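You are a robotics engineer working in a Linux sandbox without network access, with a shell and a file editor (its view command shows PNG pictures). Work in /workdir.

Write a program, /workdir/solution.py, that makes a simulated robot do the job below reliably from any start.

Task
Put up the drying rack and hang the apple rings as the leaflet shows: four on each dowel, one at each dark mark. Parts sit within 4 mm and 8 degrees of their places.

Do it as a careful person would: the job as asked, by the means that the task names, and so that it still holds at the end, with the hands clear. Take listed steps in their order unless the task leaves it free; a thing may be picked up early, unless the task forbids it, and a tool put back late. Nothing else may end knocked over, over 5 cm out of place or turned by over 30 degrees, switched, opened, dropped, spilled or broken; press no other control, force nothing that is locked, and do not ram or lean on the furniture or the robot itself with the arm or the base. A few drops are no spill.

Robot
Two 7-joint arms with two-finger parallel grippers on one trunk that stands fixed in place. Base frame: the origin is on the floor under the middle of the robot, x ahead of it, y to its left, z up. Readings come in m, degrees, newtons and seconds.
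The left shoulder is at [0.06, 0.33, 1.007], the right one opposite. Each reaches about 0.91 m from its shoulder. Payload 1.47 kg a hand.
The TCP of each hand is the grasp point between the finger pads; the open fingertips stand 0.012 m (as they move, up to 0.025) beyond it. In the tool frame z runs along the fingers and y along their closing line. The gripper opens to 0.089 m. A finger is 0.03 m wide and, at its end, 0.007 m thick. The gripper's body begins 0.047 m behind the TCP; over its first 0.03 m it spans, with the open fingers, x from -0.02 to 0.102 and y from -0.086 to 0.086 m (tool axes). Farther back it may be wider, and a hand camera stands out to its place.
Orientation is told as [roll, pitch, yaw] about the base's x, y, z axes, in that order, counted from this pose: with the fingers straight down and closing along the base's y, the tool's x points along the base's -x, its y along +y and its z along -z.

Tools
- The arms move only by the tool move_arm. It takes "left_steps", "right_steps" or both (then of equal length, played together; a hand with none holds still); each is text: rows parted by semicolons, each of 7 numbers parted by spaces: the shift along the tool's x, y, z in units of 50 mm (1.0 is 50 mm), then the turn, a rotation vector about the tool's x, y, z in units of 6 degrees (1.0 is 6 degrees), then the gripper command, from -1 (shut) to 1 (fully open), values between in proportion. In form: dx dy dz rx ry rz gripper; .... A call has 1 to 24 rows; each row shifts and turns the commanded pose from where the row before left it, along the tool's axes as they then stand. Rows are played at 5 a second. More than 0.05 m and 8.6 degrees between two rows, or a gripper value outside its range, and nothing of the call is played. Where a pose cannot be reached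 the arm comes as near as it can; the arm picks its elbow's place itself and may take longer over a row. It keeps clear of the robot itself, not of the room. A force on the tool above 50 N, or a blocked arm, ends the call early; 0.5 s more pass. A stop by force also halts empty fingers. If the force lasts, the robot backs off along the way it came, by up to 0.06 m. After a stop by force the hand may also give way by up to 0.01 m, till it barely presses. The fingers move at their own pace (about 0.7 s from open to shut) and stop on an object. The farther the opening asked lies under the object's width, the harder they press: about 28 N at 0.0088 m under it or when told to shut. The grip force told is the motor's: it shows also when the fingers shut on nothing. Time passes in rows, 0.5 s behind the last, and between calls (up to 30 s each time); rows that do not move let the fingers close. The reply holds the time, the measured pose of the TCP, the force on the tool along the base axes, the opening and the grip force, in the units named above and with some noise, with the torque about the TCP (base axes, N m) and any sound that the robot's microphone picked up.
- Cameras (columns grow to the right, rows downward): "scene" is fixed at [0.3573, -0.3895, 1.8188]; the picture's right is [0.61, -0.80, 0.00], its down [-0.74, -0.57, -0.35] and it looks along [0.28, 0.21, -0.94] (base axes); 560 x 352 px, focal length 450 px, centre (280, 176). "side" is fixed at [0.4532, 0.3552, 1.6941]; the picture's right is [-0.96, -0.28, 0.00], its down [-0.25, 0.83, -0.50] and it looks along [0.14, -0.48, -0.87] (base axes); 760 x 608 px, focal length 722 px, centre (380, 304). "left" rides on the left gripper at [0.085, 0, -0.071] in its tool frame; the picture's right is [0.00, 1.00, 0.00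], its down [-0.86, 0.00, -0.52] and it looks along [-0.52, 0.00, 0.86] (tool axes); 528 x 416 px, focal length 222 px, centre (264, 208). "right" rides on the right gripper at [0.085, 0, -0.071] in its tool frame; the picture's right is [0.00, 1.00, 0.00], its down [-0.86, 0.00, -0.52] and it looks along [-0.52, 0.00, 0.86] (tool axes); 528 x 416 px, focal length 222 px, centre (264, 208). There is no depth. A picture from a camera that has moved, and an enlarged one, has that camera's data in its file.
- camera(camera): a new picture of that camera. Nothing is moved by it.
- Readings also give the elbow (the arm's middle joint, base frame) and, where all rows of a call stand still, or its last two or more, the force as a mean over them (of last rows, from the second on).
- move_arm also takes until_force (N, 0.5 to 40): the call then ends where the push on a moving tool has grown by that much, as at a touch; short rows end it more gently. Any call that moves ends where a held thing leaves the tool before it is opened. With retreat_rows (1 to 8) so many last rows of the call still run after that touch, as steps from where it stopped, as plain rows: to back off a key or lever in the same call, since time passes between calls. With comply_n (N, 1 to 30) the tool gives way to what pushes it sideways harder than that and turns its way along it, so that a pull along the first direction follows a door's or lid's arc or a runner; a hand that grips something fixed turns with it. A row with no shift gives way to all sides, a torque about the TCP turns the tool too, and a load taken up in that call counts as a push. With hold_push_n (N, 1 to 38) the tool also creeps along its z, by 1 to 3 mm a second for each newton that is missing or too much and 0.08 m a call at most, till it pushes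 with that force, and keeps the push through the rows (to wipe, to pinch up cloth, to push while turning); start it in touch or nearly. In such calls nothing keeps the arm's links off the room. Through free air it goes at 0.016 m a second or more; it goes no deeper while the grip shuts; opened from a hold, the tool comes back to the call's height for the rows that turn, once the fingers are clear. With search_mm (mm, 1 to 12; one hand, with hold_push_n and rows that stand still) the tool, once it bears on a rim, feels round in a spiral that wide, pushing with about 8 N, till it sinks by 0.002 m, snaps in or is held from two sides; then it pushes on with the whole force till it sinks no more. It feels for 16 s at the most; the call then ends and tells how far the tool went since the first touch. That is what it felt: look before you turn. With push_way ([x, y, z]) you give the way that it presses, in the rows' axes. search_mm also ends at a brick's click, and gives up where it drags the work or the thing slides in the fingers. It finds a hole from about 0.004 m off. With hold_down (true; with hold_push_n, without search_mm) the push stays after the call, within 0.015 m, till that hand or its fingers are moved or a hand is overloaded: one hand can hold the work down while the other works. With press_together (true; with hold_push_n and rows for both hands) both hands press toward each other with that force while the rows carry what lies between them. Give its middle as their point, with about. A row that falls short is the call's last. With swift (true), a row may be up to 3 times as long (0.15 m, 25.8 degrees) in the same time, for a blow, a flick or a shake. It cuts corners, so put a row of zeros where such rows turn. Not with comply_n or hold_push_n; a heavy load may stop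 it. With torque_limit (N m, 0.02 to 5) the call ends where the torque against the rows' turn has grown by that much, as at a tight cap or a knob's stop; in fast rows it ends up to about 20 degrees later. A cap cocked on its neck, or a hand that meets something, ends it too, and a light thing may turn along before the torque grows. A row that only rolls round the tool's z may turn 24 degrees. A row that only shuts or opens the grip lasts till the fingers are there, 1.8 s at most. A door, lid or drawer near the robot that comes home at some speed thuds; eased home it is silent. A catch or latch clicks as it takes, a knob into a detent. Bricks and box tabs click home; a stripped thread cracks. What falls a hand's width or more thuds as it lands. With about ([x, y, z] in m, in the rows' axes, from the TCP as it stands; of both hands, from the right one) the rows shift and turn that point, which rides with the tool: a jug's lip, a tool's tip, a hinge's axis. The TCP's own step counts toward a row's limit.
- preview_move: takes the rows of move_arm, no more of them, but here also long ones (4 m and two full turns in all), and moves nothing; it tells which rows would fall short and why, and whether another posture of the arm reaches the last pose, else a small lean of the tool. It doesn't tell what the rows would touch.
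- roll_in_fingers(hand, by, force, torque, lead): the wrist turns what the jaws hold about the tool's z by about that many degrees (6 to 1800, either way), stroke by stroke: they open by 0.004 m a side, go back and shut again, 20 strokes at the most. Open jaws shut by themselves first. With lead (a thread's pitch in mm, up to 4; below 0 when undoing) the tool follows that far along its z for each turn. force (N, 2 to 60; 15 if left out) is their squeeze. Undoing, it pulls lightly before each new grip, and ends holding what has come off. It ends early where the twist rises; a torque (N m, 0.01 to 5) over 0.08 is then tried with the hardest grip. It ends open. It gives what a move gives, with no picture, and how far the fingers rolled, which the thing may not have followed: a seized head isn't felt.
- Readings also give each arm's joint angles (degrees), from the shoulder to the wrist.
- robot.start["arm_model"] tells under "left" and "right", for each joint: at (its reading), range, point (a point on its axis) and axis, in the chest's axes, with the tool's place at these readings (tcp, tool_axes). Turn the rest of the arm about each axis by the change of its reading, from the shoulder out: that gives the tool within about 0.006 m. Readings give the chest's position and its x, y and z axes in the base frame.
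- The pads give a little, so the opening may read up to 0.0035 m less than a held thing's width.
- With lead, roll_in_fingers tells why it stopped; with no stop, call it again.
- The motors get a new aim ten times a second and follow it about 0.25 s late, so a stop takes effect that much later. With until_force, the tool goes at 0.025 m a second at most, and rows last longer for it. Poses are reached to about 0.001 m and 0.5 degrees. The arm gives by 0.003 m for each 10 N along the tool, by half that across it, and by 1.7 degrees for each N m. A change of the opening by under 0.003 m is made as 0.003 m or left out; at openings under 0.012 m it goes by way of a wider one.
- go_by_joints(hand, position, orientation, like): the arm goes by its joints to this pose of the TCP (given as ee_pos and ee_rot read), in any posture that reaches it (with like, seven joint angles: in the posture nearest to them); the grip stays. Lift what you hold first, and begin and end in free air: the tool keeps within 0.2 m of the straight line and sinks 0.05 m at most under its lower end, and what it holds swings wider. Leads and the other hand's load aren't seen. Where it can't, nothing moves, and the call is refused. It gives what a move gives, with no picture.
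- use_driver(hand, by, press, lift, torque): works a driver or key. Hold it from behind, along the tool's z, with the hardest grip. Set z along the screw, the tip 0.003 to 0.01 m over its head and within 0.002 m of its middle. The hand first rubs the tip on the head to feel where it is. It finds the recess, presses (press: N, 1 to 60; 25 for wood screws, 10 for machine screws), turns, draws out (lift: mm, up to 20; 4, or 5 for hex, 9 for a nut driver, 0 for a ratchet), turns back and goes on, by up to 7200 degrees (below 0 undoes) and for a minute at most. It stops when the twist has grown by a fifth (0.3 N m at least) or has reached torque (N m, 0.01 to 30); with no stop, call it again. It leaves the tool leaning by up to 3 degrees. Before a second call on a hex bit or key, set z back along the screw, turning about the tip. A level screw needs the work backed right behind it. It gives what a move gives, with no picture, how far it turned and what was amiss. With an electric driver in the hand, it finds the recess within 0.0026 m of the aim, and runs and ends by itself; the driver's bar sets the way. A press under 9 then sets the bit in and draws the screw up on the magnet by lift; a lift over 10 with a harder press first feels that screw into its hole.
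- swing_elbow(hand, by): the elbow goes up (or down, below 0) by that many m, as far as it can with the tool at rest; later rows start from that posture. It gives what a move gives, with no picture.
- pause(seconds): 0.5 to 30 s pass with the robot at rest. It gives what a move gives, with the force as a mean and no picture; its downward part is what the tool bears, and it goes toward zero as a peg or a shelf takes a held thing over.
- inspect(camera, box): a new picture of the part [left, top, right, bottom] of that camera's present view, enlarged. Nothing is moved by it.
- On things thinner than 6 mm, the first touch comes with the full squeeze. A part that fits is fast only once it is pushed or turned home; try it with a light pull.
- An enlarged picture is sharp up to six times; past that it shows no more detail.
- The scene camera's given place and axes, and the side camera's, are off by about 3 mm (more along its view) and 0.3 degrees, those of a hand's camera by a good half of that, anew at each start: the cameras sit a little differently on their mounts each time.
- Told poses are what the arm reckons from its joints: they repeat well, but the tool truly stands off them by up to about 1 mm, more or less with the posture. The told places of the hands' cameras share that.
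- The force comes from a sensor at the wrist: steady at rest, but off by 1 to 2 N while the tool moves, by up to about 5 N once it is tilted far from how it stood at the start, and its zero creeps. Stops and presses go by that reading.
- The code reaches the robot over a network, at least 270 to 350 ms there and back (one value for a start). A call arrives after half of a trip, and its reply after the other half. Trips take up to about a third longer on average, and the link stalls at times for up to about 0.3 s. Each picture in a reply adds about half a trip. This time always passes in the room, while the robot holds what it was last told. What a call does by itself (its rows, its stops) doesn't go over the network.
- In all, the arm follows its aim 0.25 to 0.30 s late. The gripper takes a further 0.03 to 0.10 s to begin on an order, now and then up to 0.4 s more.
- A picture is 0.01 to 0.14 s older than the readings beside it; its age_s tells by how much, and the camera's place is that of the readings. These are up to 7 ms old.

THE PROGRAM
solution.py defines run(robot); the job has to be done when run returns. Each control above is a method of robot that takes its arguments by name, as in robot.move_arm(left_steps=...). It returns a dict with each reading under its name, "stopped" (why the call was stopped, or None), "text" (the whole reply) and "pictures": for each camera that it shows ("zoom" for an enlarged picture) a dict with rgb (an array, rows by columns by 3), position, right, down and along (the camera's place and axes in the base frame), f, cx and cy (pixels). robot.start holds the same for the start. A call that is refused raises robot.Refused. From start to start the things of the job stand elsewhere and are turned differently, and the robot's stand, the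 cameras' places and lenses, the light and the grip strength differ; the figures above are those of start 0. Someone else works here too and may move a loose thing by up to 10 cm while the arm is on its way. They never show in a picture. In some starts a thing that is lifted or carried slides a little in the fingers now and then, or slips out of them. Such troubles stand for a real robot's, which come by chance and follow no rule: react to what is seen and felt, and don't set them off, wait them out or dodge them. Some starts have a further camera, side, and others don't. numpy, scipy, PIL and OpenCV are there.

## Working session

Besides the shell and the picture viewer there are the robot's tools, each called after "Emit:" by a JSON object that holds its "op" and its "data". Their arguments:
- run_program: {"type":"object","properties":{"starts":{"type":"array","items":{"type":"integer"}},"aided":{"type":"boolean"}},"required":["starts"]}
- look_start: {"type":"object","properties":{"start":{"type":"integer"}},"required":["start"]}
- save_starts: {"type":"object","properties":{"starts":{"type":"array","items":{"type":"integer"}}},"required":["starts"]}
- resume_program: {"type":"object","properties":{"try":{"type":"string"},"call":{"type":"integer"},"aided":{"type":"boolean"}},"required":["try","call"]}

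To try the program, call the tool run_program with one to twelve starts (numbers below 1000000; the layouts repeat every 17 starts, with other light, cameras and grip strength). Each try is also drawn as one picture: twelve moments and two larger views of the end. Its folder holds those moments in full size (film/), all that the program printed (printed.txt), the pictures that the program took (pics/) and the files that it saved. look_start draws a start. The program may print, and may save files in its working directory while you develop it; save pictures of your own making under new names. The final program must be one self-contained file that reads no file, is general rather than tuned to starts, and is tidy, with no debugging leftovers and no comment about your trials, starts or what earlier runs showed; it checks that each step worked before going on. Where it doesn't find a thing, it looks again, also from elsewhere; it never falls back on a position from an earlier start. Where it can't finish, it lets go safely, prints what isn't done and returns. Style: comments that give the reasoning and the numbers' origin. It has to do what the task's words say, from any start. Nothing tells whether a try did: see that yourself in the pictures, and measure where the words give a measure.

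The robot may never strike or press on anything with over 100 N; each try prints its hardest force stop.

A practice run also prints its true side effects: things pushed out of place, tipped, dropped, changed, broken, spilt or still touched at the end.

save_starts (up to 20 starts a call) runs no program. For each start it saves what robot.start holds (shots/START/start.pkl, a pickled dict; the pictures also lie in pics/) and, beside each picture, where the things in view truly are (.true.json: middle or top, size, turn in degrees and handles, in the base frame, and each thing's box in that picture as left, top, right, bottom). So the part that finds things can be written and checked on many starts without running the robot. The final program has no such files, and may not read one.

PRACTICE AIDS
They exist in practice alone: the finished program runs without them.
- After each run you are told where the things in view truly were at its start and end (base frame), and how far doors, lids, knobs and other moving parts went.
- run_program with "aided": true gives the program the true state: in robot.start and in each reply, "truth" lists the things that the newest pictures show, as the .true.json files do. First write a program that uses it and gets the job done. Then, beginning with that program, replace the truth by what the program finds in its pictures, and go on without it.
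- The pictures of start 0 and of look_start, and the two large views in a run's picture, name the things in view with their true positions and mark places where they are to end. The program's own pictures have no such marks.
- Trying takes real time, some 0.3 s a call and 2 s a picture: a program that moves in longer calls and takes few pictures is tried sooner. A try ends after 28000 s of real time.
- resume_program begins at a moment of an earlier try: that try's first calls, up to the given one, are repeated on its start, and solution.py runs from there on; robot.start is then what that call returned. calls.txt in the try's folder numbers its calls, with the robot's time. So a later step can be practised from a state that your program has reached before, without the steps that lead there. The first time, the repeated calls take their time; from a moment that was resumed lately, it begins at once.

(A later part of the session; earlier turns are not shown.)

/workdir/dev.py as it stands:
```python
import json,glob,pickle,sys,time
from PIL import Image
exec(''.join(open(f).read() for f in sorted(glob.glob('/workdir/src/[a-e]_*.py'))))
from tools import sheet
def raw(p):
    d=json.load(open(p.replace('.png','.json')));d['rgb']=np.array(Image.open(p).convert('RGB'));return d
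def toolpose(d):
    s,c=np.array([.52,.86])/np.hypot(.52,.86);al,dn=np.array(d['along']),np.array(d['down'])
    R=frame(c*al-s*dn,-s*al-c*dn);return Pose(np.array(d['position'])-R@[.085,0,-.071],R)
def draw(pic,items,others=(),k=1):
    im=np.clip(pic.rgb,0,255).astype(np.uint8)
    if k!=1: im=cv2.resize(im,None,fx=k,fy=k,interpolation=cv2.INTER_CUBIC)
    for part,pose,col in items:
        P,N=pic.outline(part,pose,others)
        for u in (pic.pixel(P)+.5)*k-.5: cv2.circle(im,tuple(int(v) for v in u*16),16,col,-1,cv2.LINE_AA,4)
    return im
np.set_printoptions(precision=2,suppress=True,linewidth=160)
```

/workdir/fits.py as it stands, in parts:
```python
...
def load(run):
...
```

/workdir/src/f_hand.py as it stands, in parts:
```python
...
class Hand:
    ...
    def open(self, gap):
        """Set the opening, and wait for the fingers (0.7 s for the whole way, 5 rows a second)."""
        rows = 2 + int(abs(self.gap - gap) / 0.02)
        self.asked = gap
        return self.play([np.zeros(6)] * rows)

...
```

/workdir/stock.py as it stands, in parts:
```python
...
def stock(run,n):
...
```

```bash
cd /workdir; sed -n 341,700p src/g_job.py; cat src/z_dev.py
```

```text
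                       bed.at([-before, holder.side * (DOWEL_HALF - self.GRIP_SHORT), height]))

    def take_dowel(self, holder, row):
        def grips(dowel):
            for roll, sunk in itertools.product((0, 10, 20, 30), (0.002, 0.0005)):
                grip = self.end_grip(dowel.pose, holder.side, self.GRIP_DEEP, roll, sunk)
                # The farther one first, so that none is carried over the other.
                yield Option(abs(roll - 10) / 10 + (sunk < 0.002) * 2 - 300 * dowel.pose.p[0], from_above(grip), dowel,
                             lambda grip=grip: self.dowel_way(holder, grip.inverse() * dowel.pose, row))
        if holder.other.load:
            return self.set_down(holder.other)
        if not self.pick(holder, self.world.loose(Dowel), grips):
            raise Trouble('no dowel can be taken')
        stops = self.dowel_way(holder, holder.load[holder.held], row)
        for i in (0, 1):
            holder.go(stops[i], then=stops[i + 1:], pace=0.02)
        self.hold_level(holder, row)
        self.measure_dowel(holder)

    def dowel_way(self, holder, grip, row):
        """Low to the rack, up in front of the near posts, over them to its own, and down."""
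        return [*(self.holding_at(holder, grip, -1, height, before=0.03, roll=20) for height in (-0.03, 0.025)),
                *(self.holding_at(holder, grip, row, height) for height in (self.RAISED, 0))]

    def hold_level(self, holder, row):
        """Bring the held dowel to where it is threaded: level, over its forks."""
        dowel = holder.held
        station, laid = (self.holding_at(holder, holder.load[dowel], row, height) for height in (self.RAISED, 0))
        ends = [[0, s * DOWEL_HALF, 0] for s in SIDES]
        off = norm(dowel.pose.at(ends) - (station * holder.load[dowel]).at(ends)).max()
        if off > 0.02:
            holder.travel(station, then=[laid], pace=0.02)
        elif off > 0.0015:
            holder.move(station, pace=0.004)

    def measure_dowel(self, holder, *pictures):
        """See how the dowel sits in the fingers. The holder's camera lies in the plane in which it
        can swing, so once rings hide the marks, a picture from elsewhere is needed too."""
        dowel, pads = holder.held, holder.pose.at(self.PAD_CORNER)
        swung = [dowel.pose.turned(turn(holder.pose.R[:, 1], a), pads) for a in (-4, -2, 2, 4) if pictures]
        lengthwise = 0.003 * (len(holder.load) == 1)        # only the marks tell that
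        if not holder.measure_grip([holder.look_at(dowel), *pictures], [0.003, lengthwise, 0.003, 1.5, 0, 1.5], 0.006, swung):
            raise Trouble('the dowel sits badly in the fingers')

    def sight_tip(self, holder, picture):
        """Find the dowel's free tip through a ring's hole, and swing the dowel's pose to match."""
        dowel, pads = holder.held, holder.pose.at(self.PAD_CORNER)
        out = pointing(dowel.pose.R[:, 1], -holder.side * Y)
        tip = Tip(Pose(dowel.pose.p + DOWEL_HALF * out, frame(out, Z)))
        starts = [tip.pose * Pose([x, y, 0]) for x, y in itertools.product(np.arange(-0.004, 0.0041, 0.002), repeat=2)]
        pose, support, _ = best_fit(tip, [picture], [0.004, 0.004, 0, 0, 0, 0], 0.002, (), starts)
        if support > 0.6:
            swing = np.cross(unit(tip.pose.p - pads), unit(pose.p - pads))
            holder.regrip(dowel.pose.turned(turn_by(np.degrees(swing)), pads))
        return support > 0.6

    def lay(self, holder, row):
        world, dowel = self.world, holder.held

        def tool(height):
            return self.holding_at(holder, holder.load[dowel], row, height)
        self.hold_level(holder, row)
        self.measure_dowel(holder, self.overlook(holder.other))
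        holder.move(tool(0.013), pace=0.008)
        holder.settle(tool(0.013))
        holder.move(tool(0.0005), pace=0.002, guard=3)
        if not world.dowel_in(row):
            holder.move(tool(self.RAISED), pace=0.008)
            raise Trouble('the dowel does not go into the forks')
        holder.release(dowel.opening)
        holder.move(holder.pose.shifted(0.04 * holder.side * world.base.pose.R[:, 1]), pace=0.015)

    def shift_of(self, row):
        return self.world.base.bed(row).local(self.world.dowel_in(row).pose.p)[1]

    def grip_in_forks(self, hand, row, deep):
        """Come in from the side and take a dowel's end where it stands out of its post."""
        dowel = self.world.dowel_in(row)
        # 1 mm high, so that the closing fingers lift the dowel rather than press on the post.
        grip = self.end_grip(dowel.pose, hand.side, deep, self.ROLL, 0.004).shifted(0.001 * Z)
        aside = grip.shifted((deep + 0.014) * hand.side * self.world.base.pose.R[:, 1])
        hand.open(dowel.opening)
        hand.travel(aside, then=[grip])
        hand.settle(aside)
        if not hand.move(grip, pace=0.004, guard=3) and hand.pose.gap_to(grip)[0] > 0.003:
            raise Trouble('the hand met something on its way to the dowel')
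        hand.settle(grip)
        if not hand.grasp(dowel):
            raise Trouble('the fingers missed the dowel')
        return grip

    def shift_dowel(self, holder, row, goal):
        """Carry a dowel along in its forks by its very end. Slid instead, it would drag the loose posts askew."""
        along, shift = self.world.base.pose.R[:, 1], self.shift_of(row)
        hand = holder if min(holder.side * shift, holder.side * goal) > -0.004 else holder.other
        grip = self.grip_in_forks(hand, row, self.GRIP_SHORT + min(0, hand.side * shift, hand.side * goal * (hand is holder)))
        there = grip.shifted(((goal if hand is holder else 0) - shift) * along)
        hand.move(grip.shifted(0.002 * Z), there.shifted(0.002 * Z), pace=0.004)
        hand.settle(there.shifted(0.002 * Z))
        hand.move(there.shifted(-0.0005 * Z), pace=0.002, guard=3)
        hand.release(Dowel.opening)
        hand.move(hand.pose.shifted(0.03 * hand.side * along), pace=0.015)

    def lift_dowel(self, holder, row):
        """Take a dowel out of its forks again, to thread the rings that it lacks."""
        if holder.other.load:
            return self.set_down(holder.other)
        self.inspect_row(holder.other, row)
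        goal = holder.side * (self.GRIP_DEEP - self.GRIP_SHORT)
        if abs(self.shift_of(row) - goal) > 0.002:
            return self.shift_dowel(holder, row, goal)
        self.grip_in_forks(holder, row, self.GRIP_DEEP)
        holder.move(holder.pose.shifted(self.RAISED * Z), pace=0.006)

    # -- rings

    def ring_grip(self, ring, up, heading, tilt, sunk):
        """Across the ring, with the pads' lowest corner `sunk` under its middle plane; at a steep
        tilt that corner is just past its centre."""
        axes = frame(up, X + 0.01 * Y) @ turn(Z, heading)
        corner = ring.pose.p + axes @ [0.0015 - 0.014 * max(0, 1 - tilt / 45), 0, -sunk]
        return placing([-0.015, 0, fingertip(ring.width)], axes @ leaning(0, tilt), corner)

    def take_ring(self, hand, mark):
        """False if a ring first had to be put where it can be taken."""
        world = self.world

        def farness(ring):
            return 100 * norm(ring.pose.p - self.turning_place(hand))

        def onward(ring, grip):
            held = grip.inverse() * ring.pose
            stops = self.threading(hand, ring, held, mark)
            return stops and [self.ring_level(hand, held), *stops]

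        def grips(ring):
            """The steep tilt lets the dowel pass the camera later on."""
            for heading, tilt, sunk in itertools.product(range(-75, 76, 15), (57, 52, 46), (0.003, 0.001)):
                grip = self.ring_grip(ring, pointing(ring.pose.R[:, 2], Z), heading, tilt, sunk)
                cost = farness(ring) + abs(heading + 15 * hand.side) / 20 + (57 - tilt) / 3 + 4 * (sunk < 0.003)
                yield Option(cost, from_above(grip), ring, partial(onward, ring, grip))

        def any_grips(ring):
            for face, heading, tilt in itertools.product((1, -1), range(-180, 180, 15), (0, 20, 35, 50)):
                grip = self.ring_grip(ring, face * ring.pose.R[:, 2], heading, tilt, 0.003)
                if grip.R[2, 2] < -0.5:
                    yield farness(ring) - 2 * grip.R[0, 0], grip
        if not self.pick(hand, world.loose(Ring), grips):
            self.fetch(hand, Ring, any_grips)
            return False
        held = hand.load[hand.held]
        hand.go(self.ring_level(hand, held), then=self.threading(hand, hand.held, held, mark) or (), pace=0.025)
        return True

    def turning_place(self, hand):
        """Where a ring is turned upright: beside the rack, low, and far from the table's edge."""
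        return self.world.base.pose.at([0, hand.side * 0.21, 0.045])

    def ring_level(self, hand, held):
        heading = heading_of(self.world.base.pose.R[:, 0]) - 15 * hand.side
        R = turn(Z, heading) @ frame(pointing(held.R[:, 2], X), Z).T
        return placing(held.p, R, self.turning_place(hand) - 0.018 * Z)

    def threading(self, hand, ring, held, mark):
        """The stops by which a ring, held so, is slid over the free tip to a mark (counted toward
        that tip), or None. At the second stop the camera sees the tip through the ring's hole."""
        dowel = hand.other.held
        out = pointing(dowel.pose.R[:, 1], hand.side * Y)
        axis = pointing(held.R[:, 2], X)
        options = []
        for roll, skew in itertools.product((0, 15, 30, 45), (0, 4, 8, 12)):
            # Tipping the ring a little takes the camera off the dowel's line; it swings back by its weight.
            R = turn(unit(np.cross(out, Z)), skew) @ frame(out, up_and_near(out, roll)) @ frame(axis, -Z).T
            # The top of the hole is where it will hang.
            at_mark = placing(held.p, R, dowel.pose.p + (mark + HOLE_R * np.sin(np.radians(skew))) * out)
            sighting = placing(held.p + 0.025 * unit(held.p - hand.mount.p), R, dowel.pose.p + DOWEL_HALF * out)
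            options.append(Option(abs(roll - 15) / 15 + skew / 2, [
                placing(held.p, R, self.turning_place(hand)), sighting, at_mark.shifted((DOWEL_HALF + 0.02 - mark) * out),
                at_mark, at_mark.shifted(-(HANG - 0.003) * Z), at_mark * Pose(-0.07 * Z)], ring))
        choice = hand.choose(options, ring.opening, load={})
        return choice and choice.stops

    def thread(self, hand, row, mark):
        holder, ring = hand.other, hand.held

        def plan():
            stops = self.threading(hand, ring, hand.load[ring], mark)
            if not stops:
                raise Trouble('the ring cannot be brought to the dowel')
            return stops

        def sight():
            stops = plan()
            if hand.pose.gap_to(stops[1])[1] > 30:
                hand.go(stops[0], then=stops[1:], pace=0.025)
            hand.travel(stops[1], then=stops[2:], pace=0.02)
            picture = hand.look_at(ring)
            if not hand.measure_grip([picture], [0.002, 0.002, 0.00015, 5, 5, 0]):
                raise Trouble('the ring sits badly in the fingers')
            return self.sight_tip(holder, picture)
        if not sight():
            self.measure_dowel(holder, self.overlook(hand))
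            self.hold_level(holder, row)
            sight()
        before_tip, at_mark, lowered, away = plan()[2:]
        hand.settle(before_tip, 0.001)
        hand.move(at_mark, pace=0.018)
        hand.settle(at_mark, 0.0007)
        hand.move(lowered, pace=0.004)
        hand.release(ring.opening)
        ring.pose = holder.held.hanging(hand.side * mark)
        holder.carry(ring)
        hand.move(away, pace=0.02)
        self.look_at_hung_ring(hand, ring)

    def look_at_hung_ring(self, hand, ring):
        holder, dowel = hand.other, hand.other.held
        picture = hand.look_at(ring, dowel)
        if not self.measure_hung_ring(dowel, ring, picture):
            holder.unload(ring)
            raise Trouble('the ring does not hang where it should')
        holder.carry(ring)
        self.measure_dowel(holder, picture)

    def measure_hung_ring(self, dowel, ring, picture):
        """False, and the ring is forgotten, if it does not hang near its place."""
        station = dowel.station_of(ring.pose.p)
        guesses = [dowel.hanging(station + by, askew) for by in (0, -0.005, 0.005) for askew in (0, -10, 10, -20, 20)]
        if not self.world.seek(ring, [picture], guesses, ring.play_in_rack, 0.005):
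            self.world.forget(ring)
            return False
        ring.pose = Pose(dowel.hanging(dowel.station_of(ring.pose.p)).p, ring.pose.R)
        return True

    def move_hung_ring(self, hand, dowel, ring, place):
        """Nip a hung ring's top between its faces, which squares it, and carry it along to a place."""
        along = pointing(dowel.pose.R[:, 1], Y)
        under = dowel.pose.p + dowel.station_of(ring.pose.p) * along
        shift = along * ((place - under) @ along)

        def grips():
            for tilt in (30, 40, 20, 50):
                # The fingertips stay 6 mm from the dowel.
                grip = placing([0, 0, fingertip(2 * RING_HALF) + DOWEL_R + 0.006], leaning(heading_of(along) - 90, tilt), under)
                yield Option(abs(tilt - 30) / 10, [grip * Pose(-0.05 * Z), grip, grip.shifted(shift)], ring)
        hand.other.make_way()
        hand.open(0.026)
        choice = hand.approach(grips(), hand.asked)
        if not choice:
            raise Trouble('a hung ring cannot be reached')
        above, grip, goal = choice.stops
        hand.settle(above, 0.001)
        if not hand.move(grip, guard=3):
            raise Trouble('the hand met something on its way to the hung ring')
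        hand.other.unload(ring)
        if not hand.grasp(ring, 2 * RING_HALF):
            raise Trouble('the fingers missed the hung ring')
        hand.move(grip.shifted(0.002 * Z), goal.shifted(0.002 * Z), pace=0.004)
        hand.settle(goal.shifted(0.0005 * Z))
        hand.release(0.02)
        ring.pose = dowel.hanging(dowel.station_of(place))
        hand.move(hand.pose * Pose(-0.05 * Z), pace=0.015)

    # -- truing and checking

    def overlook(self, hand):
        """A picture of the rack from above. The camera looks a little backward, past its fingers."""
        base = self.world.base.pose
        if abs(base.local(hand.other.pose.p)[1]) < 0.1:
            hand.other.make_way()
        for near, aside in ((0.02, 0.02), (0.04, 0.05), (0.07, 0.1)):
            R = leaning(heading_of(base.R[:, 0]), hand.DOWNWARD - 8)
            goal = placing(hand.mount.p, R, base.at([-near, hand.side * aside, 0.31]))
            if hand.pose.is_near(goal, 0.005, 2) or (hand.postures(goal) and hand.go(goal)):
                picture = hand.look(Block(base, BASE_HALF + [0, 0.02, 0.09]).skin(0.1))
                self.find_base_again(picture)
                return picture
        raise Trouble('the rack cannot be looked at')

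    def inspect_row(self, viewer, row):
        world, picture = self.world, self.overlook(viewer)
        dowel = world.dowel_in(row)
        rings = world.rings_on(dowel)
        guesses = [world.base.bed(row) * Pose((self.shift_of(row) + by) * Y) for by in (0, -0.006, 0.006)]
        if not world.seek(dowel, [picture], guesses, dowel.play_in_rack, 0.006):
            world.forget(dowel, *rings)
            raise Trouble('the dowel is not in the forks')
        for ring in rings:
            if not self.measure_hung_ring(dowel, ring, picture):
                raise Trouble('a ring is not where it was hung')

    def rings_off(self, row, share):
        """The rings that are off by more than a share of the 4 mm and 8 degrees allowed, with their places."""
        bed, found = self.world.base.bed(row), []
        for ring, mark in zip(self.world.rings_on(self.world.dowel_in(row), -row), MARKS):
            place = bed.at([0, -row * mark + self.shift_of(row) / 2, -HANG])     # between the mark and where it should be
            turned = angle_between(pointing(ring.pose.R[:, 2], Y), bed.R[:, 1])
            if norm(ring.pose.p - place) > share * 0.004 or turned > share * 8:
                found.append((ring, place))
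        return found

    def true_row(self, holder, row):
        """Centre the dowel, and set right each ring that is off by half of what is allowed."""
        for _ in range(4):
            self.inspect_row(holder.other, row)
            if abs(self.shift_of(row)) > 0.0015:
                self.shift_dowel(holder, row, 0)
            elif self.rings_off(row, 0.5):
                for ring, place in self.rings_off(row, 0.5):
                    self.move_hung_ring(self.hand_on((place - self.world.middle)[1]), self.world.dowel_in(row), ring, place)
            else:
                break
        self.trued.add(row)

    def look_over_rack(self):
        """The last check, with the hands off the work."""
        world = self.world
        if not world.is_complete():
            self.survey([])         # with both hands free, all of the table can be seen
        self.left.make_way()
        for row in ROWS:
            if world.dowel_in(row):
                self.inspect_row(self.right, row)
            lacking = not world.dowel_in(row) or (world.loose(Ring) and not world.is_full(row))
            if lacking or abs(self.shift_of(row)) > 0.003 or self.rings_off(row, 0.8):
                self.trued.discard(row)
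        self.checked = self.trued == set(ROWS)


def run(robot):
    Job(robot).do()

# ---- development instrumentation
import pickle as _pk, sys as _sys, traceback as _tb
_T={'n':0, 'job':None, 'log':[], 'stock':[], 'calls':0}
def _say(*a):
    j=_T['job'];print('%5.0f'%(j.left.readings['time'] if j else 0),*a)
def _mm(v): return '['+' '.join('%.1f'%x for x in np.atleast_1d(v)*1000)+']'
def _dg(v): return '['+' '.join('%.1f'%x for x in np.atleast_1d(v))+']'
_KIND={'Base':'rack base','Post':'forked','Dowel':'wooden dowel','Ring':'apple ring','Mat':'blue'}
_note=Hand.note
def _n(self,reply):
    for l in reply.get('text','').split('\n'):
        if any(k in l for k in ('short by','leant','thud','sound','heard','blocked','left the tool','keeps clear','itself')): _say('!',self.name,l[:200])
    return _note(self,reply)
Hand.note=_n
_pic=Hand.picture
def _p(self,raw,reply):
    p=_pic(self,raw,reply);p.raw=raw;p.hand=self.name;p.truth=reply.get('truth');return p
Hand.picture=_p
def _strip(p): return dict(hand=p.hand,eye=p.eye,told=np.array(p.raw['position']),axes=p.axes,f=p.f,cx=p.raw['cx'],cy=p.raw['cy'],hands=[(b.pose.p,b.pose.R,b.half,b.disc) for b in p.hands])
def _truth(kind,p,pictures):
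    tr=[t for q in pictures for t in (q.truth or []) if _KIND[kind] in t['name'] and 'centre' in t]
    return min(tr,key=lambda t:norm(t['centre']-p)) if tr else None
_fit=fit
def fit(*a,**k):
    r=_fit(*a,**k)
    if _T.get('best') is None or r[1]>_T['best'][1]: _T['best']=r
    return r
def _logged(name):
    f=getattr(World,name)
    def g(self,part,pictures,*a,**k):
        before=part.pose;_T['best']=None
        ok=f(self,part,pictures,*a,**k)
        who=_sys._getframe(1);who=(who.f_back if who.f_code.co_name in('measure_grip','measure_base','measure_hung_ring') else who).f_code.co_name
        if who=='confirm' or _T['best'] is None: return ok
        pose,support,count=_T['best'];kind=type(part).__name__;t=_truth(kind,pose.p,pictures)
        ax=2 if kind in('Ring','Post') else 1
        _say('  m%d'%_T['n'],who,name[0],kind,'ok' if ok else 'FAIL','%.2f'%support,count,'moved',_mm(pose.p-before.p),'%.1f'%before.gap_to(pose)[1],*(('err',_mm(pose.p-t['centre']),'true',t['yaw'],t['tilt']) if t else ()),'axis',_dg(np.degrees(np.arcsin(np.clip(pose.R[:,ax],-1,1)))))
        _T['log'].append(dict(n=_T['n'],who=who,kind=kind,before=(before.p,before.R),after=(pose.p,pose.R),play=a[0 if name=='measure' else 1],support=support,truth=t,others=[(b.pose.p,b.pose.R,b.half,b.disc) for b in self.others(part)],pics=[_strip(p) for p in pictures]))
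        _T['n']+=1
        return ok
    setattr(World,name,g)
_logged('measure');_logged('seek')
def _things(w): return [(type(p).__name__,p.pose.p,p.pose.R,p.carried) for p in w.things]
_ts=World.search
def _t(self,pictures,*a,**k):
    old={id(t):t.pose for t in self.things};keep=list(self.things)
    _T['stock'].append(dict(things=_things(self),pics=[_strip(p) for p in pictures],truth=[t for p in pictures for t in p.truth or []],bare=self.bare.copy()))
    _ts(self,pictures,*a,**k)
    _say('  stock',len(_T['stock'])-1,len(pictures),'missing',[k.__name__ for k in self.missing()],'gone',[(type(t).__name__,_mm(t.pose.p)) for t in keep if t not in self.things])
    for t in self.things:
        kind=type(t).__name__;tr=_truth(kind,t.pose.p,pictures)
        if (len(keep)>1 and (id(t) not in old or old[id(t)].gap_to(t.pose)[0]>.003)) or (tr and norm(t.pose.p-tr['centre'])>.004):
            _say('    thing',kind,'new' if id(t) not in old else 'old',_mm(t.pose.p),'z',_dg(t.pose.R[:,2]),*(('err',_mm(t.pose.p-tr['centre']),tr['yaw'],tr['tilt']) if tr else ()))
World.search=_t
_fg=World.forget
def _f2(self,*parts):
    _say('  forget',*[(type(t).__name__,_mm(t.pose.p)) for t in parts],_sys._getframe(1).f_code.co_name);_fg(self,*parts)
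World.forget=_f2
_sr=World.search_rack
def _sr2(self,picture):
    keep=list(self.things);_sr(self,picture);_say('  rack found',*[(type(t).__name__,_mm(t.pose.p)) for t in self.things if t not in keep])
World.search_rack=_sr2
_bf=best_fit
def best_fit(part,pictures,*a):
    r=_bf(part,pictures,*a)
    if type(part) is Tip:
        _say('  m%d'%_T['n'],'tip %.2f'%r[1],r[2],'moved',_mm(r[0].p-part.pose.p))
        _T['log'].append(dict(n=_T['n'],who='tip',kind='Tip',before=(part.pose.p,part.pose.R),after=(r[0].p,r[0].R),support=r[1],others=[],pics=[_strip(p) for p in pictures]));_T['n']+=1
    return r
_fd=Hand.feel_down
def _fd2(self):
    p=self.pose;_fd(self);_say('  felt',_mm(self.pose.p-p.p),self.readings['stopped'])
Hand.feel_down=_fd2
def _trace(cls,name):
    f=getattr(cls,name)
    def g(self,*a,**k):
        _say('>',name,*[getattr(x,'name',round(x,4) if isinstance(x,(int,float)) else type(x).__name__) for x in a])
        return f(self,*a,**k)
    setattr(cls,name,g)
for _f in 'set_post insert take_dowel take_ring thread lay shift_dowel lift_dowel survey recover move_hung_ring fetch set_down true_row look_over_rack finish'.split():
    if hasattr(Job,_f): _trace(Job,_f)
_ti=Trouble.__init__
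def _tr(self,*a):
    _ti(self,*a);_say('TROUBLE',*a,'@',*[f.name for f in _tb.extract_stack() if len(f.name)>3 and f.name[0] not in '_<'][-4:])
Trouble.__init__=_tr
_sw=Hand.go_high
def _s(self,goal,then):
    r=_sw(self,goal,then)
    if not r: _say('  swing failed',self.name,_mm(goal.p),_dg(self.joints))
    return r
Hand.go_high=_s
_sw2=Hand.swing
def _s2(self,pose,joints,splits=2):
    r=_sw2(self,pose,joints,splits)
    if not r or splits<2 or np.abs(self.joints-joints).max()>8: _say('  hop',self.name,r,_dg(joints.round()),_dg((self.joints-joints).round()))
    return r
Hand.swing=_s2
_grasp=Hand.grasp
def _g(self,*a):
    r=_grasp(self,*a);_say('  grasp',r,self.gap,self.read('grasp_force'),'J',_dg(self.joints.round()));return r
Hand.grasp=_g
_mv=Hand.move
def _mv2(self,*stops,pace=0.04,guard=None):
    f0=np.array(self.read('ft_force'));p0=self.pose
    r=_mv(self,*stops,pace=pace,guard=guard)
    if guard: _say('  guarded',r,'went',_mm(self.pose.p-p0.p),'left',_mm(stops[-1].p-self.pose.p),'dF',_dg(np.array(self.read('ft_force'))-f0),'T',_dg(100*np.array(self.read('torque'))),*(() if r else ('J',_dg(self.joints.round()))))
    return r
Hand.move=_mv2
_cal=Hand.calibrate
def _c(self):
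    r=_cal(self);_say('  calibrate',self.name,r,_mm(self.mount.p));return r
Hand.calibrate=_c
_ro=Job.rings_off
def _ro2(self,row,share):
    r=_ro(self,row,share);bed=self.world.base.bed(row);R=self.world.rings_on(self.world.dowel_in(row))
    _say('  errors',row,_mm(self.shift_of(row)),_mm([bed.local(x.pose.p)[1]-m for x,m in zip(R,MARKS)]),_dg([angle_between(pointing(x.pose.R[:,2],Y),bed.R[:,1]) for x in R]),len(r));return r
Job.rings_off=_ro2
def _report(robot,job):
    T=[t for c in ('scene','left','right') for t in robot.camera(camera=c).get('truth',[]) if 'centre' in t]
    T=list({(t['name'],tuple(t['centre'])):t for t in T}.values())
    b=[t for t in T if 'rack base' in t['name']]
    if not b: return
    B=Pose(b[0]['centre'],turn(Z,b[0]['yaw']+90))
    for k in ('forked','wooden','apple'):
        print('END',k,*['%s y%d t%d'%(_mm(B.local(np.array(t['centre']))).replace('.0',''),(t['yaw']-b[0]['yaw']+45)%90-45,t['tilt']) for t in sorted(T,key=lambda t:(round(B.local(np.array(t['centre']))[0],1),t['centre'][1])) if k in t['name'] and t.get('yaw') is not None])
_init=Job.__init__
def _i(self,robot):
    _init(self,robot);_T['job']=self
Job.__init__=_i
_run=run
def run(robot):
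    import io,contextlib
    buf=io.StringIO()
    with contextlib.redirect_stdout(buf):
        try:
            if '_inject' in globals(): _inject(robot)
            _run(robot)
        except Exception: print('EXC',_tb.format_exc()[-900:])
        _say('finished')
        if 'truth' in robot.start: _report(robot,_T['job'])
    open('log.txt','w').write(buf.getvalue());_pk.dump(_T['log'],open('fits.pkl','wb'));_pk.dump(_T['stock'],open('stock.pkl','wb'))
    print('\n'.join(l[:120] for l in buf.getvalue().split('\n') if 'TROUBLE' in l or 'Error' in l or 'not done' in l)[-300:])
```

```bash
cd /workdir; ls runs/029_start69 | head; grep -n -v '^ *[0-9]* *m[0-9]' runs/029_start69/log.txt | tail -60 | cut -c1-220; cat mock.py; cat d5.py
```

```text
calls.txt
film
film.png
fits.pkl
log.txt
pics
printed.txt
solution.py
stock.pkl
148:  580   stock 2 5 missing [] gone []
149:  580     thing Ring old [635.8 -391.7 752.5] z [-0.0 0.0 1.0] err [-0.2 -1.7 -7.5] -70.0 0
150:  580     thing Mat old [717.2 -338.2 753.0] z [0.0 0.0 1.0] err [10.2 -538.2 0.0] -99.0 0
151:  582 > take_ring right 0.063
152:  583 > fetch right type function
153:  584 TROUBLE no ring can be taken @ step work_on_row take_ring fetch
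154:no ring can be taken
155:  584 > recover
156:  586 > survey list
158:  595   stock 3 5 missing [] gone []
159:  595     thing Ring old [635.8 -391.7 752.5] z [-0.0 0.0 1.0] err [-0.2 -1.7 -7.5] -70.0 0
160:  595     thing Mat old [717.2 -338.2 753.0] z [0.0 0.0 1.0] err [10.2 -538.2 0.0] -99.0 0
161:  595 > take_ring right 0.063
162:  597 > fetch right type function
163:  598 TROUBLE no ring can be taken @ step work_on_row take_ring fetch
164:no ring can be taken
165:  598 > recover
166:  600 > survey list
168:  609   stock 4 5 missing [] gone []
169:  609     thing Ring old [635.8 -391.7 752.5] z [-0.0 0.0 1.0] err [-0.2 -1.7 -7.5] -70.0 0
170:  609     thing Mat old [717.2 -338.2 753.0] z [0.0 0.0 1.0] err [10.2 -538.2 0.0] -99.0 0
171:  609 > take_ring right 0.063
172:  611 > fetch right type function
173:  613 TROUBLE no ring can be taken @ step work_on_row take_ring fetch
174:no ring can be taken
175:  613 > recover
176:  614 > survey list
178:  622   stock 5 5 missing [] gone []
179:  622     thing Ring old [635.8 -391.7 752.5] z [-0.0 0.0 1.0] err [-0.2 -1.7 -7.5] -70.0 0
180:  622     thing Mat old [717.2 -338.2 753.0] z [0.0 0.0 1.0] err [10.2 -538.2 0.0] -99.0 0
181:  624 > take_ring right 0.063
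182:  625 > fetch right type function
183:  626 TROUBLE no ring can be taken @ step work_on_row take_ring fetch
184:no ring can be taken
185:  626 > recover
186:  628 > survey list
188:  637   stock 6 5 missing [] gone []
189:  637     thing Ring old [635.8 -391.7 752.5] z [-0.0 0.0 1.0] err [-0.2 -1.7 -7.5] -70.0 0
190:  637     thing Mat old [717.2 -338.2 753.0] z [0.0 0.0 1.0] err [10.2 -538.2 0.0] -99.0 0
191:  639 > take_ring right 0.063
192:  640 > fetch right type function
193:  642 TROUBLE no ring can be taken @ step work_on_row take_ring fetch
194:no ring can be taken
195:  642 > recover
196:  643 > survey list
198:  652   stock 7 5 missing [] gone []
199:  652     thing Ring old [635.8 -391.7 752.5] z [-0.0 0.0 1.0] err [-0.2 -1.7 -7.5] -70.0 0
200:  652     thing Mat old [717.2 -338.2 753.0] z [0.0 0.0 1.0] err [10.2 -538.2 0.0] -99.0 0
201:  652 > take_ring right 0.063
202:  655 > fetch right type function
203:  656 TROUBLE no ring can be taken @ step work_on_row take_ring fetch
204:no ring can be taken
205:  656 > finish
206:  656 > lay left -1
209:  665   guarded True went [0.0 -1.3 -12.6] left [0.1 0.9 -0.1] dF [0.0 0.3 0.4] T [1.0 3.0 11.0]
210:not done: the near dowel lacks rings
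211:  675 finished
212:END forked [-37 -105 38] y1 t0 [38 -105 38] y1 t0 [-39 104 38] y0 t0 [37 105 38] y0 t0
213:END wooden [38 0 73] y1 t57 [-39 14 73] y1 t56
214:END apple [-87 -335 0] y20 t0 [38 -63 67] y1 t90 [38 -22 67] y1 t90 [-38 -6 67] y0 t90 [37 21 67] y1 t90 [-39 35 67] y0 t90 [36 62 67] y3 t90 [-39 78 67] y-1 t90
import sys,pickle,json,glob,time,traceback,os
exec(''.join(open(f).read() for f in sorted(glob.glob('/workdir/src/[a-z]_*.py')) if 'inject' not in f))
NOISE=float(os.environ.get('NOISE',0));rng=np.random.default_rng(int(os.environ.get('SEED',0)))
class Fake:
    class Refused(Exception): pass
    def __init__(s,k):
        s.start=pickle.load(open('shots/%d/start.pkl'%k,'rb'));s.st={k:v for k,v in s.start.items() if k not in('pictures','arm_model')}
        s.arm={n:Arm(s.start,n) for n in('left','right')};s.q={n:np.array(s.start[n+'_joint angles']) for n in s.arm};s.rng={n:[] for n in s.arm};s.calls=0
        s.pose={n:s.arm[n].forward(s.q[n])[0] for n in s.arm};s.width={};s.k=k
    def reply(s,stopped=None):
        s.calls+=1;s.st['time']+=.9
        for n in s.arm:
            P=s.pose[n];s.st[n+'_ee_pos']=P.p.tolist();s.st[n+'_ee_rot']=Rotation.from_matrix(P.R@np.diag([-1.,1,-1])).as_euler('xyz',degrees=True).tolist()
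            s.st[n+'_joint angles']=s.q[n].tolist();s.st[n+'_elbow']=s.arm[n].forward(s.q[n])[1][3].tolist();s.rng[n].append(s.q[n])
        return dict(s.st,text='',stopped=stopped)
    def move_arm(s,left_steps=None,right_steps=None,**k):
        for n,t in(('left',left_steps),('right',right_steps)):
            if t:
                rows=[[float(v) for v in r.split()] for r in t.split(';')];assert len(rows)<=24
                for r in rows:
                    assert norm(np.array(r[:3]))<=1 and norm(np.array(r[3:6]))*6<=8.6,r
                    s.pose[n]=s.pose[n]*Pose(np.array(r[:3])*.05,turn_by(np.array(r[3:6])*6));q=s.arm[n].solve(s.pose[n],s.q[n]);s.st['time']+=.2
                    if q is None: _say('MOCK: out of reach',n,s.pose[n].p,s.q[n].round())
                    else: s.q[n]=q
                    h=_T['job'].hand_on(1 if n=='left' else -1)
                    if k.get('until_force') and type(h.held) in (Post,Ring):
                        z=(s.pose[n]*h.load[h.held]).p[2]-h.held.half[2]
                        if z<(.7555 if norm(s.pose[n].p-h.world.middle)<.17 else .751): return s.reply('the force on the tool changed by as much as was asked')
                s.st[n+'_finger_gap']=max((r[6]+1)*.0444,s.width.get(n,0));s.st[n+'_grasp_force']=5
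        return s.reply()
    def swing_elbow(s,hand,by):
        A=s.arm[hand];q=s.q[hand]
        for i in range(200):
            t,p,a=A.forward(q);J=np.vstack([np.cross(a,t.p-p).T,a.T]);n=np.linalg.svd(J)[2][-1]
            c=[A.solve(s.pose[hand],q+d*n) for d in(2,-2)];c=[x for x in c if x is not None]
            b=max(c,key=lambda x:A.forward(x)[1][3][2])
            if A.forward(b)[1][3][2]<=p[3][2]+1e-5:break
            q=b
        s.q[hand]=q;_say('swung',q.round());return s.reply()
    def go_by_joints(s,hand,position,orientation,like):
        s.q[hand]=np.array(like);s.pose[hand]=s.arm[hand].forward(s.q[hand])[0];s.st['time']+=3;return s.reply()
Hand.look=lambda s,p=None:None
Hand.calibrate=lambda s:True
World.in_sight=lambda *a:True
Job.sight_tip=lambda *a:True
def jiggle(part,play):
    d=rng.normal(size=6)*np.array(play)*.3*NOISE;part.pose=part.pose*Pose(d[:3],turn_by(d[3:]));return True
World.measure=lambda s,part,pics,play,*a,**k:jiggle(part,np.minimum(play,[.002]*3+[4]*3)*(.2 if type(part) in(Base,Dowel) else 1))
World.seek=lambda s,part,pics,g,play,*a,**k:jiggle(part,np.minimum(play,[.002]*3+[4]*3))
def stock(s,pictures,kinds=None,fallen=False):
    if s.things: return
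    w=pickle.load(open('pics/world%d.pkl'%_T['job'].robot.k,'rb'))
    s.things=[globals()[n](Pose(p,R)) for n,p,R in w['things']];s.rest=[Block(Pose(p,R),h) for p,R,h in w['rest']];s.tall,s.table=w['tall'],w['table'];s.middle=s.base.pose.p
    if os.environ.get('FALL'):
        g=np.random.default_rng(_T['job'].robot.k+100*int(os.environ['FALL']))
        for side in SIDES:
            p=sorted(s.all(Post),key=lambda p:-side*p.pose.p[1])[g.integers(2)];p0=p.pose.p
            for _ in range(200):
                a=g.uniform(-180,180);R=turn(Z,a)@turn(Y,90)@turn(Z,90*g.integers(2));p.pose=Pose(np.r_[p0[:2]+g.normal(size=2)*.015+.05*R[:2,2],.759],R);P=p.block().skin(.005)
                if P[:,0].min()>.495 and min(b.distance(P).min() for b in s.others(p)+s.rest+[m.block() for m in s.all(Mat)])>.003: break
            else: p.pose=Pose(p0)
            _say('FELL',side,_mm(p.pose.p),round(a))
        _T['job'].work_on_row=lambda *a:setattr(_T['job'],'checked',True)
World.search=stock;World.drop_moved=World.search_rack=lambda *a:None
_g0,_r0=Hand.grasp,Hand.release
def g(s,part,width=None):
    s.robot.width[s.name]=(width or part.width)-(.002 if type(part) is Ring else 0);return _g0(s,part,width)
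def r(s,gap):
    s.robot.width[s.name]=0;return _r0(s,gap)
Hand.grasp,Hand.release=g,r
_lw=Hand.go_low
def lw(s,goal,then,pace):
    z=max(s.pose.p[2],goal.p[2]);n=len(s.robot.rng[s.name]);w=_lw(s,goal,then,pace)
    if s.load: _say('   low_way',type(s.held).__name__,None if not w else 'rise %d'%max(0,1e3*(max(s.arm.forward(q)[0].p[2] for q in s.robot.rng[s.name][n:])-z)))
    return w
Hand.go_low=lw
_ch=Hand.choose
def ch(s,options,gap,load=None):
    t=time.time();o=_ch(s,options,gap,load);who=sys._getframe(1).f_code.co_name
    if who=='onward': return o
    if who=='threading' and sys._getframe(2).f_code.co_name=='onward': return o
    if o:
        a,b=s.room(o[1],gap,o.part,load);_say('   choose cost %.1f room %.1f height %.1f cpu %.1f'%(o[0],a.min()*1e3,b.min()*1e3,time.time()-t),who)
    else: _say('   choose NONE',who,'cpu %.1f'%(time.time()-t))
    return o
Hand.choose=ch
def main():
    import io,contextlib
    for k in map(int,sys.argv[1:]):
        robot=Fake(k);buf=io.StringIO();t=time.time();msg='ok';_T['once']=set()
        with contextlib.redirect_stdout(buf):
            try: _run(robot)
            except Exception: msg=traceback.format_exc()[-900:]
        L=buf.getvalue();open('pics/mock%d.txt'%k,'w').write(L)
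        print(k,'cpu %.0f sim %.0f calls %d'%(time.time()-t,robot.st['time'],robot.calls),'swingfail',L.count('swing failed'),'rise',sorted(int(l.split()[-1]) for l in L.split('\n') if 'rise' in l and not l.endswith(' 0')),'noway',sum('low_way' in l and 'None' in l for l in L.split('\n')),'MOCK',L.count('MOCK'),'elb',[int(max(abs(robot.arm[n].forward(q)[1][3][1]) for q in robot.rng[n][4:])*1000) for n in robot.arm],'fetch',L.count('> fetch'),msg,*[l[6:] for l in L.split('\n') if 'TROUBLE' in l or 'not done' in l][:3])
if __name__=='__main__': main()
import sys;K=int(sys.argv[1]);sys.argv=['x']
exec(open('mock.py').read().replace("if __name__=='__main__': main()",""))
_f=Job.fetch
def f(self,hand,kind,grips):
    s=hand
    for part in self.world.loose(kind):
        print(part.pose.p,part.pose.R[:,2].round(2))
        for c,g in grips(part):
            a,b=s.room(from_above(g),part.opening,part)
            held=g.inverse()*part.pose;ch=s.choose(self.spots(part,held,hand.side),part.opening,{part:held})
            print('z',g.R[:,2].round(2),'x',g.R[:,0].round(2),a.min().round(4),b.min().round(4),len(s.postures(*from_above(g))),ch and (ch.stops[1].p.round(2),ch.stops[1].R[:,2].round(2),len(s.postures(*from_above(g),g.shifted(.06*Z),*ch.stops))))
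    try: _f(self,hand,kind,grips)
    except Trouble: sys.exit()
Job.fetch=f
import io,contextlib
b=io.StringIO()
with contextlib.redirect_stdout(b):
    try: _run(Fake(K))
    except SystemExit: pass
print('\n'.join([l for l in b.getvalue().split('\n') if l[:1] in 'z[' and l][-14:]))
```

```bash
cd /workdir; grep -n -B25 -A25 'lost what' runs/029_start72/log.txt | cut -c1-200 | head -80; cat mockall.sh; cat lg.sh
```

```text
99-  414   grasp True 0.0079 28.4 J [4.0 53.0 -4.0 106.0 -26.0 -53.0 -70.0]
100-  419   guarded True went [-0.3 0.7 -2.3] left [0.3 -0.3 -0.1] dF [0.3 0.0 0.7] T [8.0 -23.0 -18.0]
101-  422   m47 find_base_again m Base ok 0.82 135 moved [-0.1 -0.0 0.0] 0.1 err [-1.1 -2.3 0.0] true -88.0 0 axis [-1.6 88.4 0.0]
102-  422   m48 inspect_row s Dowel ok 0.87 78 moved [0.6 0.4 -0.4] 0.5 err [-1.0 -1.5 0.2] true -88.0 56 axis [-1.4 88.6 0.0]
103-  422   m49 inspect_row s Ring ok 0.82 128 moved [0.6 -0.3 -0.1] 0.5 err [-1.3 -2.4 0.3] true -178.0 90 axis [-1.3 88.7 0.4]
104-  422   m50 inspect_row s Ring ok 0.74 117 moved [0.5 -0.3 -0.3] 0.5 err [-0.5 -1.6 0.3] true 2.0 90 axis [-1.5 88.5 0.1]
105-  422   m51 inspect_row s Ring ok 0.79 48 moved [0.8 -0.6 -0.4] 1.2 err [-0.4 -1.7 0.3] true -179.0 90 axis [-1.6 88.4 -0.1]
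106-  422   m52 inspect_row s Ring ok 0.88 119 moved [0.8 -0.1 -0.7] 0.3 err [-0.5 -2.0 0.2] true -179.0 90 axis [-0.8 89.2 0.2]
107-  422   errors 1 [0.7] [1.8 1.6 2.5 2.3] [0.5 0.2 0.1 0.8] 1
108-  422   errors 1 [0.7] [1.8 1.6 2.5 2.3] [0.5 0.2 0.1 0.8] 1
109-  422 > move_hung_ring left Dowel Ring ndarray
110-  434   guarded True went [24.5 0.3 -41.7] left [0.5 0.3 -0.9] dF [-0.6 0.3 0.2] T [-1.0 3.0 -1.0]
111-  436   grasp True 0.0084 13.1 J [35.0 51.0 -6.0 68.0 -19.0 37.0 46.0]
112-  445   m53 find_base_again m Base ok 0.83 135 moved [0.3 0.0 0.0] 0.1 err [-0.8 -2.3 0.0] true -88.0 0 axis [-1.6 88.4 0.0]
113-  445   m54 inspect_row s Dowel ok 0.86 80 moved [-0.1 -0.7 0.0] 0.0 err [-0.8 -2.1 0.2] true -88.0 55 axis [-1.4 88.6 0.0]
114-  445   m55 inspect_row s Ring ok 0.82 127 moved [0.1 -0.9 -0.0] 0.1 err [-1.1 -2.2 0.3] true -178.0 90 axis [-1.4 88.6 0.3]
115-  445   m56 inspect_row s Ring ok 0.77 118 moved [-0.0 -0.6 -0.0] 0.0 err [-0.2 -2.1 0.3] true 2.0 90 axis [-1.6 88.4 0.1]
116-  445   m57 inspect_row s Ring ok 0.79 48 moved [-0.1 -1.3 0.1] 0.2 err [-1.4 -2.1 0.4] true -179.0 90 axis [-1.7 88.3 -0.0]
117-  445   m58 inspect_row s Ring ok 0.86 119 moved [0.1 -0.6 -0.1] 0.5 err [-0.3 -1.5 0.3] true -178.0 90 axis [-1.4 88.6 0.1]
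118-  445   errors 1 [0.0] [0.9 1.1 -1.0 1.7] [0.3 0.1 0.1 0.3] 0
119-  445 > take_dowel left -1
120-  453   m59 look_closely s Dowel ok 0.91 110 moved [1.2 0.9 0.8] 0.0 err [-0.7 0.0 0.8] true -89.0 11 axis [-0.9 89.1 0.0]
121-  458   guarded True went [-0.9 -0.3 -20.5] left [0.7 0.2 -0.8] dF [0.0 -0.1 0.2] T [5.0 -3.0 2.0]
122-  464   grasp True 0.0079 28.0 J [19.0 23.0 7.0 125.0 39.0 18.0 -101.0]
123-  465 ! left stopped in row 8 (left hand): the held thing left the tool; the commanded pose is now the measured one
124:  468 TROUBLE the left hand lost what it held @ take_dowel go_low move check
125:the left hand lost what it held
126-  468 > recover
127-  469   forget ('Dowel', '[651.0 -39.2 802.8]') recover
128-  473   guarded True went [-0.8 0.1 49.6] left [0.8 -0.1 0.4] dF [0.4 -0.4 0.2] T [10.0 8.0 0.0]
129-  473 > survey list
130-  488   hop right True [6.0 3.0 -0.0 118.0 -8.0 25.0 12.0] [-9.0 -0.0 10.0 -0.0 -1.0 0.0 1.0]
131-  493   m60 drop_moved m Base ok 0.71 1128 moved [-0.1 0.7 0.0] 0.1 err [-1.0 -1.6 0.0] true -88.0 0 axis [-1.8 88.2 0.0]
132-  493   stock 2 8 missing [] gone []
133-  493     thing Dowel new [636.5 -34.1 754.0] z [0.0 0.0 1.0] err [-1.5 -1.1 0.0] -88.0 52
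134-  493 > take_dowel left -1
135-  497 TROUBLE no dowel can be taken @ attempt step work_on_row take_dowel
136-no dowel can be taken
137-  497 > recover
138-  497 > survey list
139-  503   hop left True [40.0 0.0 -0.0 117.0 -35.0 40.0 63.0] [-13.0 0.0 13.0 -0.0 -0.0 0.0 0.0]
140-  514   m61 drop_moved m Base ok 0.81 1261 moved [-0.4 0.2 0.0] 0.0 err [-1.4 -1.4 0.0] true -88.0 0 axis [-1.8 88.2 0.0]
141-  514   stock 3 8 missing [] gone []
142-  514 > take_dowel left -1
143-  517 TROUBLE no dowel can be taken @ attempt step work_on_row take_dowel
144-no dowel can be taken
145-  517 > recover
146-  517 > survey list
147-  522   hop left True [40.0 0.0 -0.0 117.0 -35.0 40.0 63.0] [-11.0 0.0 11.0 -0.0 -0.0 0.0 0.0]
148-  532   m62 drop_moved m Base ok 0.74 1157 moved [0.0 0.2 0.0] 0.1 err [-1.4 -1.3 0.0] true -88.0 0 axis [-1.9 88.1 0.0]
149-  532   stock 4 8 missing [] gone []
150-  532 > take_dowel left -1
#!/bin/bash
cd /workdir; (timeout 550 python -u ${M:-mock.py} 0 1 2 3 4 5 6 7 8 > pics/m_a.txt 2>&1 & timeout 550 python -u ${M:-mock.py} 9 10 11 12 13 14 15 16 > pics/m_b.txt 2>&1; wait); cat pics/m_a.txt pics/m_b.txt | cut -c1-200 | grep -v "^  " | grep .
#!/bin/bash
for d in "$@"; do echo == $d; grep -v "^  File\|^    [a-zA-Z_]\|^ *~\|^$\|EXC" runs/$d/log.txt | cut -c1-200; done
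```

```bash
cd /workdir; head -24 runs/029_start69/log.txt | cut -c1-200; grep -n "635\.[0-9] -39" runs/029_start69/log.txt | head -3; cat stock.py; python - <<'E'
import pickle,numpy as np
S=pickle.load(open('/workdir/runs/029_start69/stock.pkl','rb'))
for k,p,R,c in S[2]['things']:
    if k in('Mat','Ring'): print(k,(p*1000).round(1),R[:,0].round(2),R[:,2].round(2),c)
for t in {(t['name'],tuple(t['centre']),t.get('yaw')) for t in S[1]['truth'] if 'centre' in t and ('blue' in t['name'] or 'ring' in t['name'])}: print(t)
E
```

```text
    5   calibrate left True [83.8 -1.2 -71.0]
   12   calibrate right True [84.9 0.9 -72.0]
   12   stock 0 2 missing ['Post', 'Dowel', 'Ring', 'Mat'] gone []
   12 > survey list
   17   hop left True [41.0 1.0 -0.0 116.0 -35.0 40.0 63.0] [-9.0 0.0 9.0 -0.0 -0.0 0.0 -0.0]
   27   m0 drop_moved m Base ok 0.77 2107 moved [-0.2 0.2 0.0] 0.0 err [-0.3 -0.4 0.0] true -90.0 0 axis [-0.4 89.6 0.0]
   27   stock 1 8 missing [] gone []
   27     thing Ring new [635.8 -391.7 752.5] z [-0.0 0.0 1.0] err [-0.2 -1.7 -7.5] -70.0 0
   27 > set_post 1 1
   38   m1 look_closely s Post ok 0.79 74 moved [0.5 0.1 0.7] 0.1 err [-0.2 0.8 0.7] true -108.0 0 axis [0.0 0.0 90.0]
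   43   guarded True went [-1.6 0.0 -23.1] left [0.9 0.6 0.8] dF [-0.2 0.4 -0.4] T [1.0 2.0 1.0]
   46   grasp True 0.018 28.0 J [33.0 14.0 -8.0 136.0 -31.0 3.0 38.0]
   47 > insert left 1 1
   52   m2 insert m Post ok 0.82 48 moved [-0.5 -0.1 0.1] 0.4 err [-0.6 0.0 -0.7] true -90.0 1 axis [-0.6 0.1 89.4]
   52   m3 find_base_again m Base ok 0.81 66 moved [-0.2 0.7 0.0] 0.0 err [-0.5 0.3 0.0] true -90.0 0 axis [-0.4 89.6 0.0]
   57   guarded False went [0.5 -0.6 -19.1] left [-0.2 0.5 -8.0] dF [0.0 0.4 0.9] T [2.0 1.0 0.0] J [27.0 48.0 -5.0 77.0 -16.0 31.0 37.0]
   60   m4 insert m Post ok 0.65 64 moved [-0.3 -0.2 -0.3] 0.3 err [-0.5 0.4 -1.3] true -89.0 0 axis [-0.1 -0.1 89.9]
   60 > set_post -1 1
   67   m5 look_closely s Post ok 0.76 79 moved [-0.1 -0.4 0.9] 4.8 err [-0.9 0.7 0.9] true -66.0 0 axis [0.0 0.0 90.0]
   72   guarded True went [-0.3 0.6 -23.2] left [0.1 -0.3 0.4] dF [-0.1 -0.1 0.3] T [-1.0 3.0 2.0]
   74   grasp True 0.018 27.8 J [30.0 12.0 -3.0 132.0 -50.0 28.0 96.0]
   75 > insert left -1 1
   79   m6 insert m Post ok 0.86 50 moved [-0.4 -0.3 -0.1] 0.4 err [-1.1 -0.6 -0.2] true -90.0 1 axis [-0.2 0.6 89.4]
   79   m7 find_base_again m Base ok 0.92 47 moved [0.2 -0.5 0.0] 0.2 err [-0.3 -0.2 0.0] true -90.0 0 axis [-0.6 89.4 0.0]
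8:   27     thing Ring new [635.8 -391.7 752.5] z [-0.0 0.0 1.0] err [-0.2 -1.7 -7.5] -70.0 0
149:  580     thing Ring old [635.8 -391.7 752.5] z [-0.0 0.0 1.0] err [-0.2 -1.7 -7.5] -70.0 0
159:  595     thing Ring old [635.8 -391.7 752.5] z [-0.0 0.0 1.0] err [-0.2 -1.7 -7.5] -70.0 0
from dev import *
NAME={Base:'rack base',Mat:'blue',Post:'forked',Dowel:'wooden dowel',Ring:'apple'}
_J={}
def files(run):
    if run not in _J: _J[run]={f:json.load(open(f)) for f in glob.glob('runs/%s/pics/*.json'%run) if not f.endswith('true.json')}
    return _J[run]
def pic(run,p,after=''):
    c=sorted(f for f,d in files(run).items() if abs(d['f']-p['f'])<.06 and norm(np.array(d['position'])-p['told'])<1.5e-4 and abs(d['cx']-p['cx'])+abs(d['cy']-p['cy'])<.2 and f>after)
    P=Picture(raw(c[0].replace('.json','.png')),Pose(p['eye'],p['axes'].T),[Block(Pose(a,R),h,d) for a,R,h,d in p['hands']]);P.file=c[0];return P
def stock(run,n):
    S=pickle.load(open('runs/%s/stock.pkl'%run,'rb'));after='';prev=[]
    for s in S[:n+1]:
        same=prev and len(s['pics'])>len(prev) and norm(s['pics'][0]['eye']-prev[0]['eye'])==0
        if not same: P=[]
        for p in s['pics'][len(P):]:
            P.append(pic(run,p,after));after=P[-1].file
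        prev=s['pics']
    w=World();w.bare=s['bare'].copy()
    for k,p,R,c in s['things']:
        t=globals()[k](Pose(p,R));t.carried=c;w.things.append(t)
    if w.base: w.middle=w.base.pose.p
    T=list({(t['name'],tuple(t['centre'])):t for t in s['truth'] if 'centre' in t}.values())
    return w,P,T
if __name__=='__main__':
    w,P,T=stock(sys.argv[1],int(sys.argv[2]))
    if len(sys.argv)>3: w.take_stock(P)
    sheet([draw(p,[(t,t.pose,(255,0,0)) for t in w.parts()]) if len(sys.argv)>3 else p.rgb.clip(0,255).astype(np.uint8) for p in P[:9]],3,'pics/f.png',1)
Ring [760.2 -35.3 827.2] [ 0.01 -0.01  1.  ] [-0.01  1.    0.01] False
Ring [ 761.1 -119.2  827.2] [ 0. -0.  1.] [-0.01  1.    0.  ] False
Ring [683.9  25.6 867.6] [ 0.   -0.01  1.  ] [0.04 1.   0.01] True
Ring [684.8 -59.3 867.4] [ 0.01 -0.01  1.  ] [0.03 1.   0.01] True
Ring [684.4 -17.4 867.5] [-0.01 -0.01  1.  ] [0.   1.   0.01] True
Ring [ 635.8 -391.7  752.5] [1.   0.   0.03] [-0.03  0.01  1.  ] False
Ring [760.7 -78.2 827.2] [-0. -0.  1.] [-0.01  1.    0.  ] False
Ring [759.7   6.2 827.2] [ 0. -0.  1.] [-0.05  1.    0.  ] False
Mat [707.2 199.9 753. ] [0.15 0.99 0.  ] [0. 0. 1.] False
Mat [ 717.2 -338.2  753. ] [0.03 1.   0.  ] [0. 0. 1.] False
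('apple ring', (0.649, -0.289, 0.76), -41.0)
('apple ring', (0.657, 0.178, 0.76), 82.0)
('apple ring', (0.665, 0.306, 0.759), 99.0)
('apple ring', (0.925, 0.257, 0.754), -155.0)
('apple ring', (0.788, -0.372, 0.76), 9.0)
('small blue board', (0.707, 0.2, 0.753), -99.0)
('apple ring', (0.636, -0.39, 0.76), -70.0)
('apple ring', (0.764, -0.294, 0.76), -92.0)
('small blue board', (0.718, -0.337, 0.753), -92.0)
('apple ring', (0.76, 0.144, 0.76), -101.0)
```

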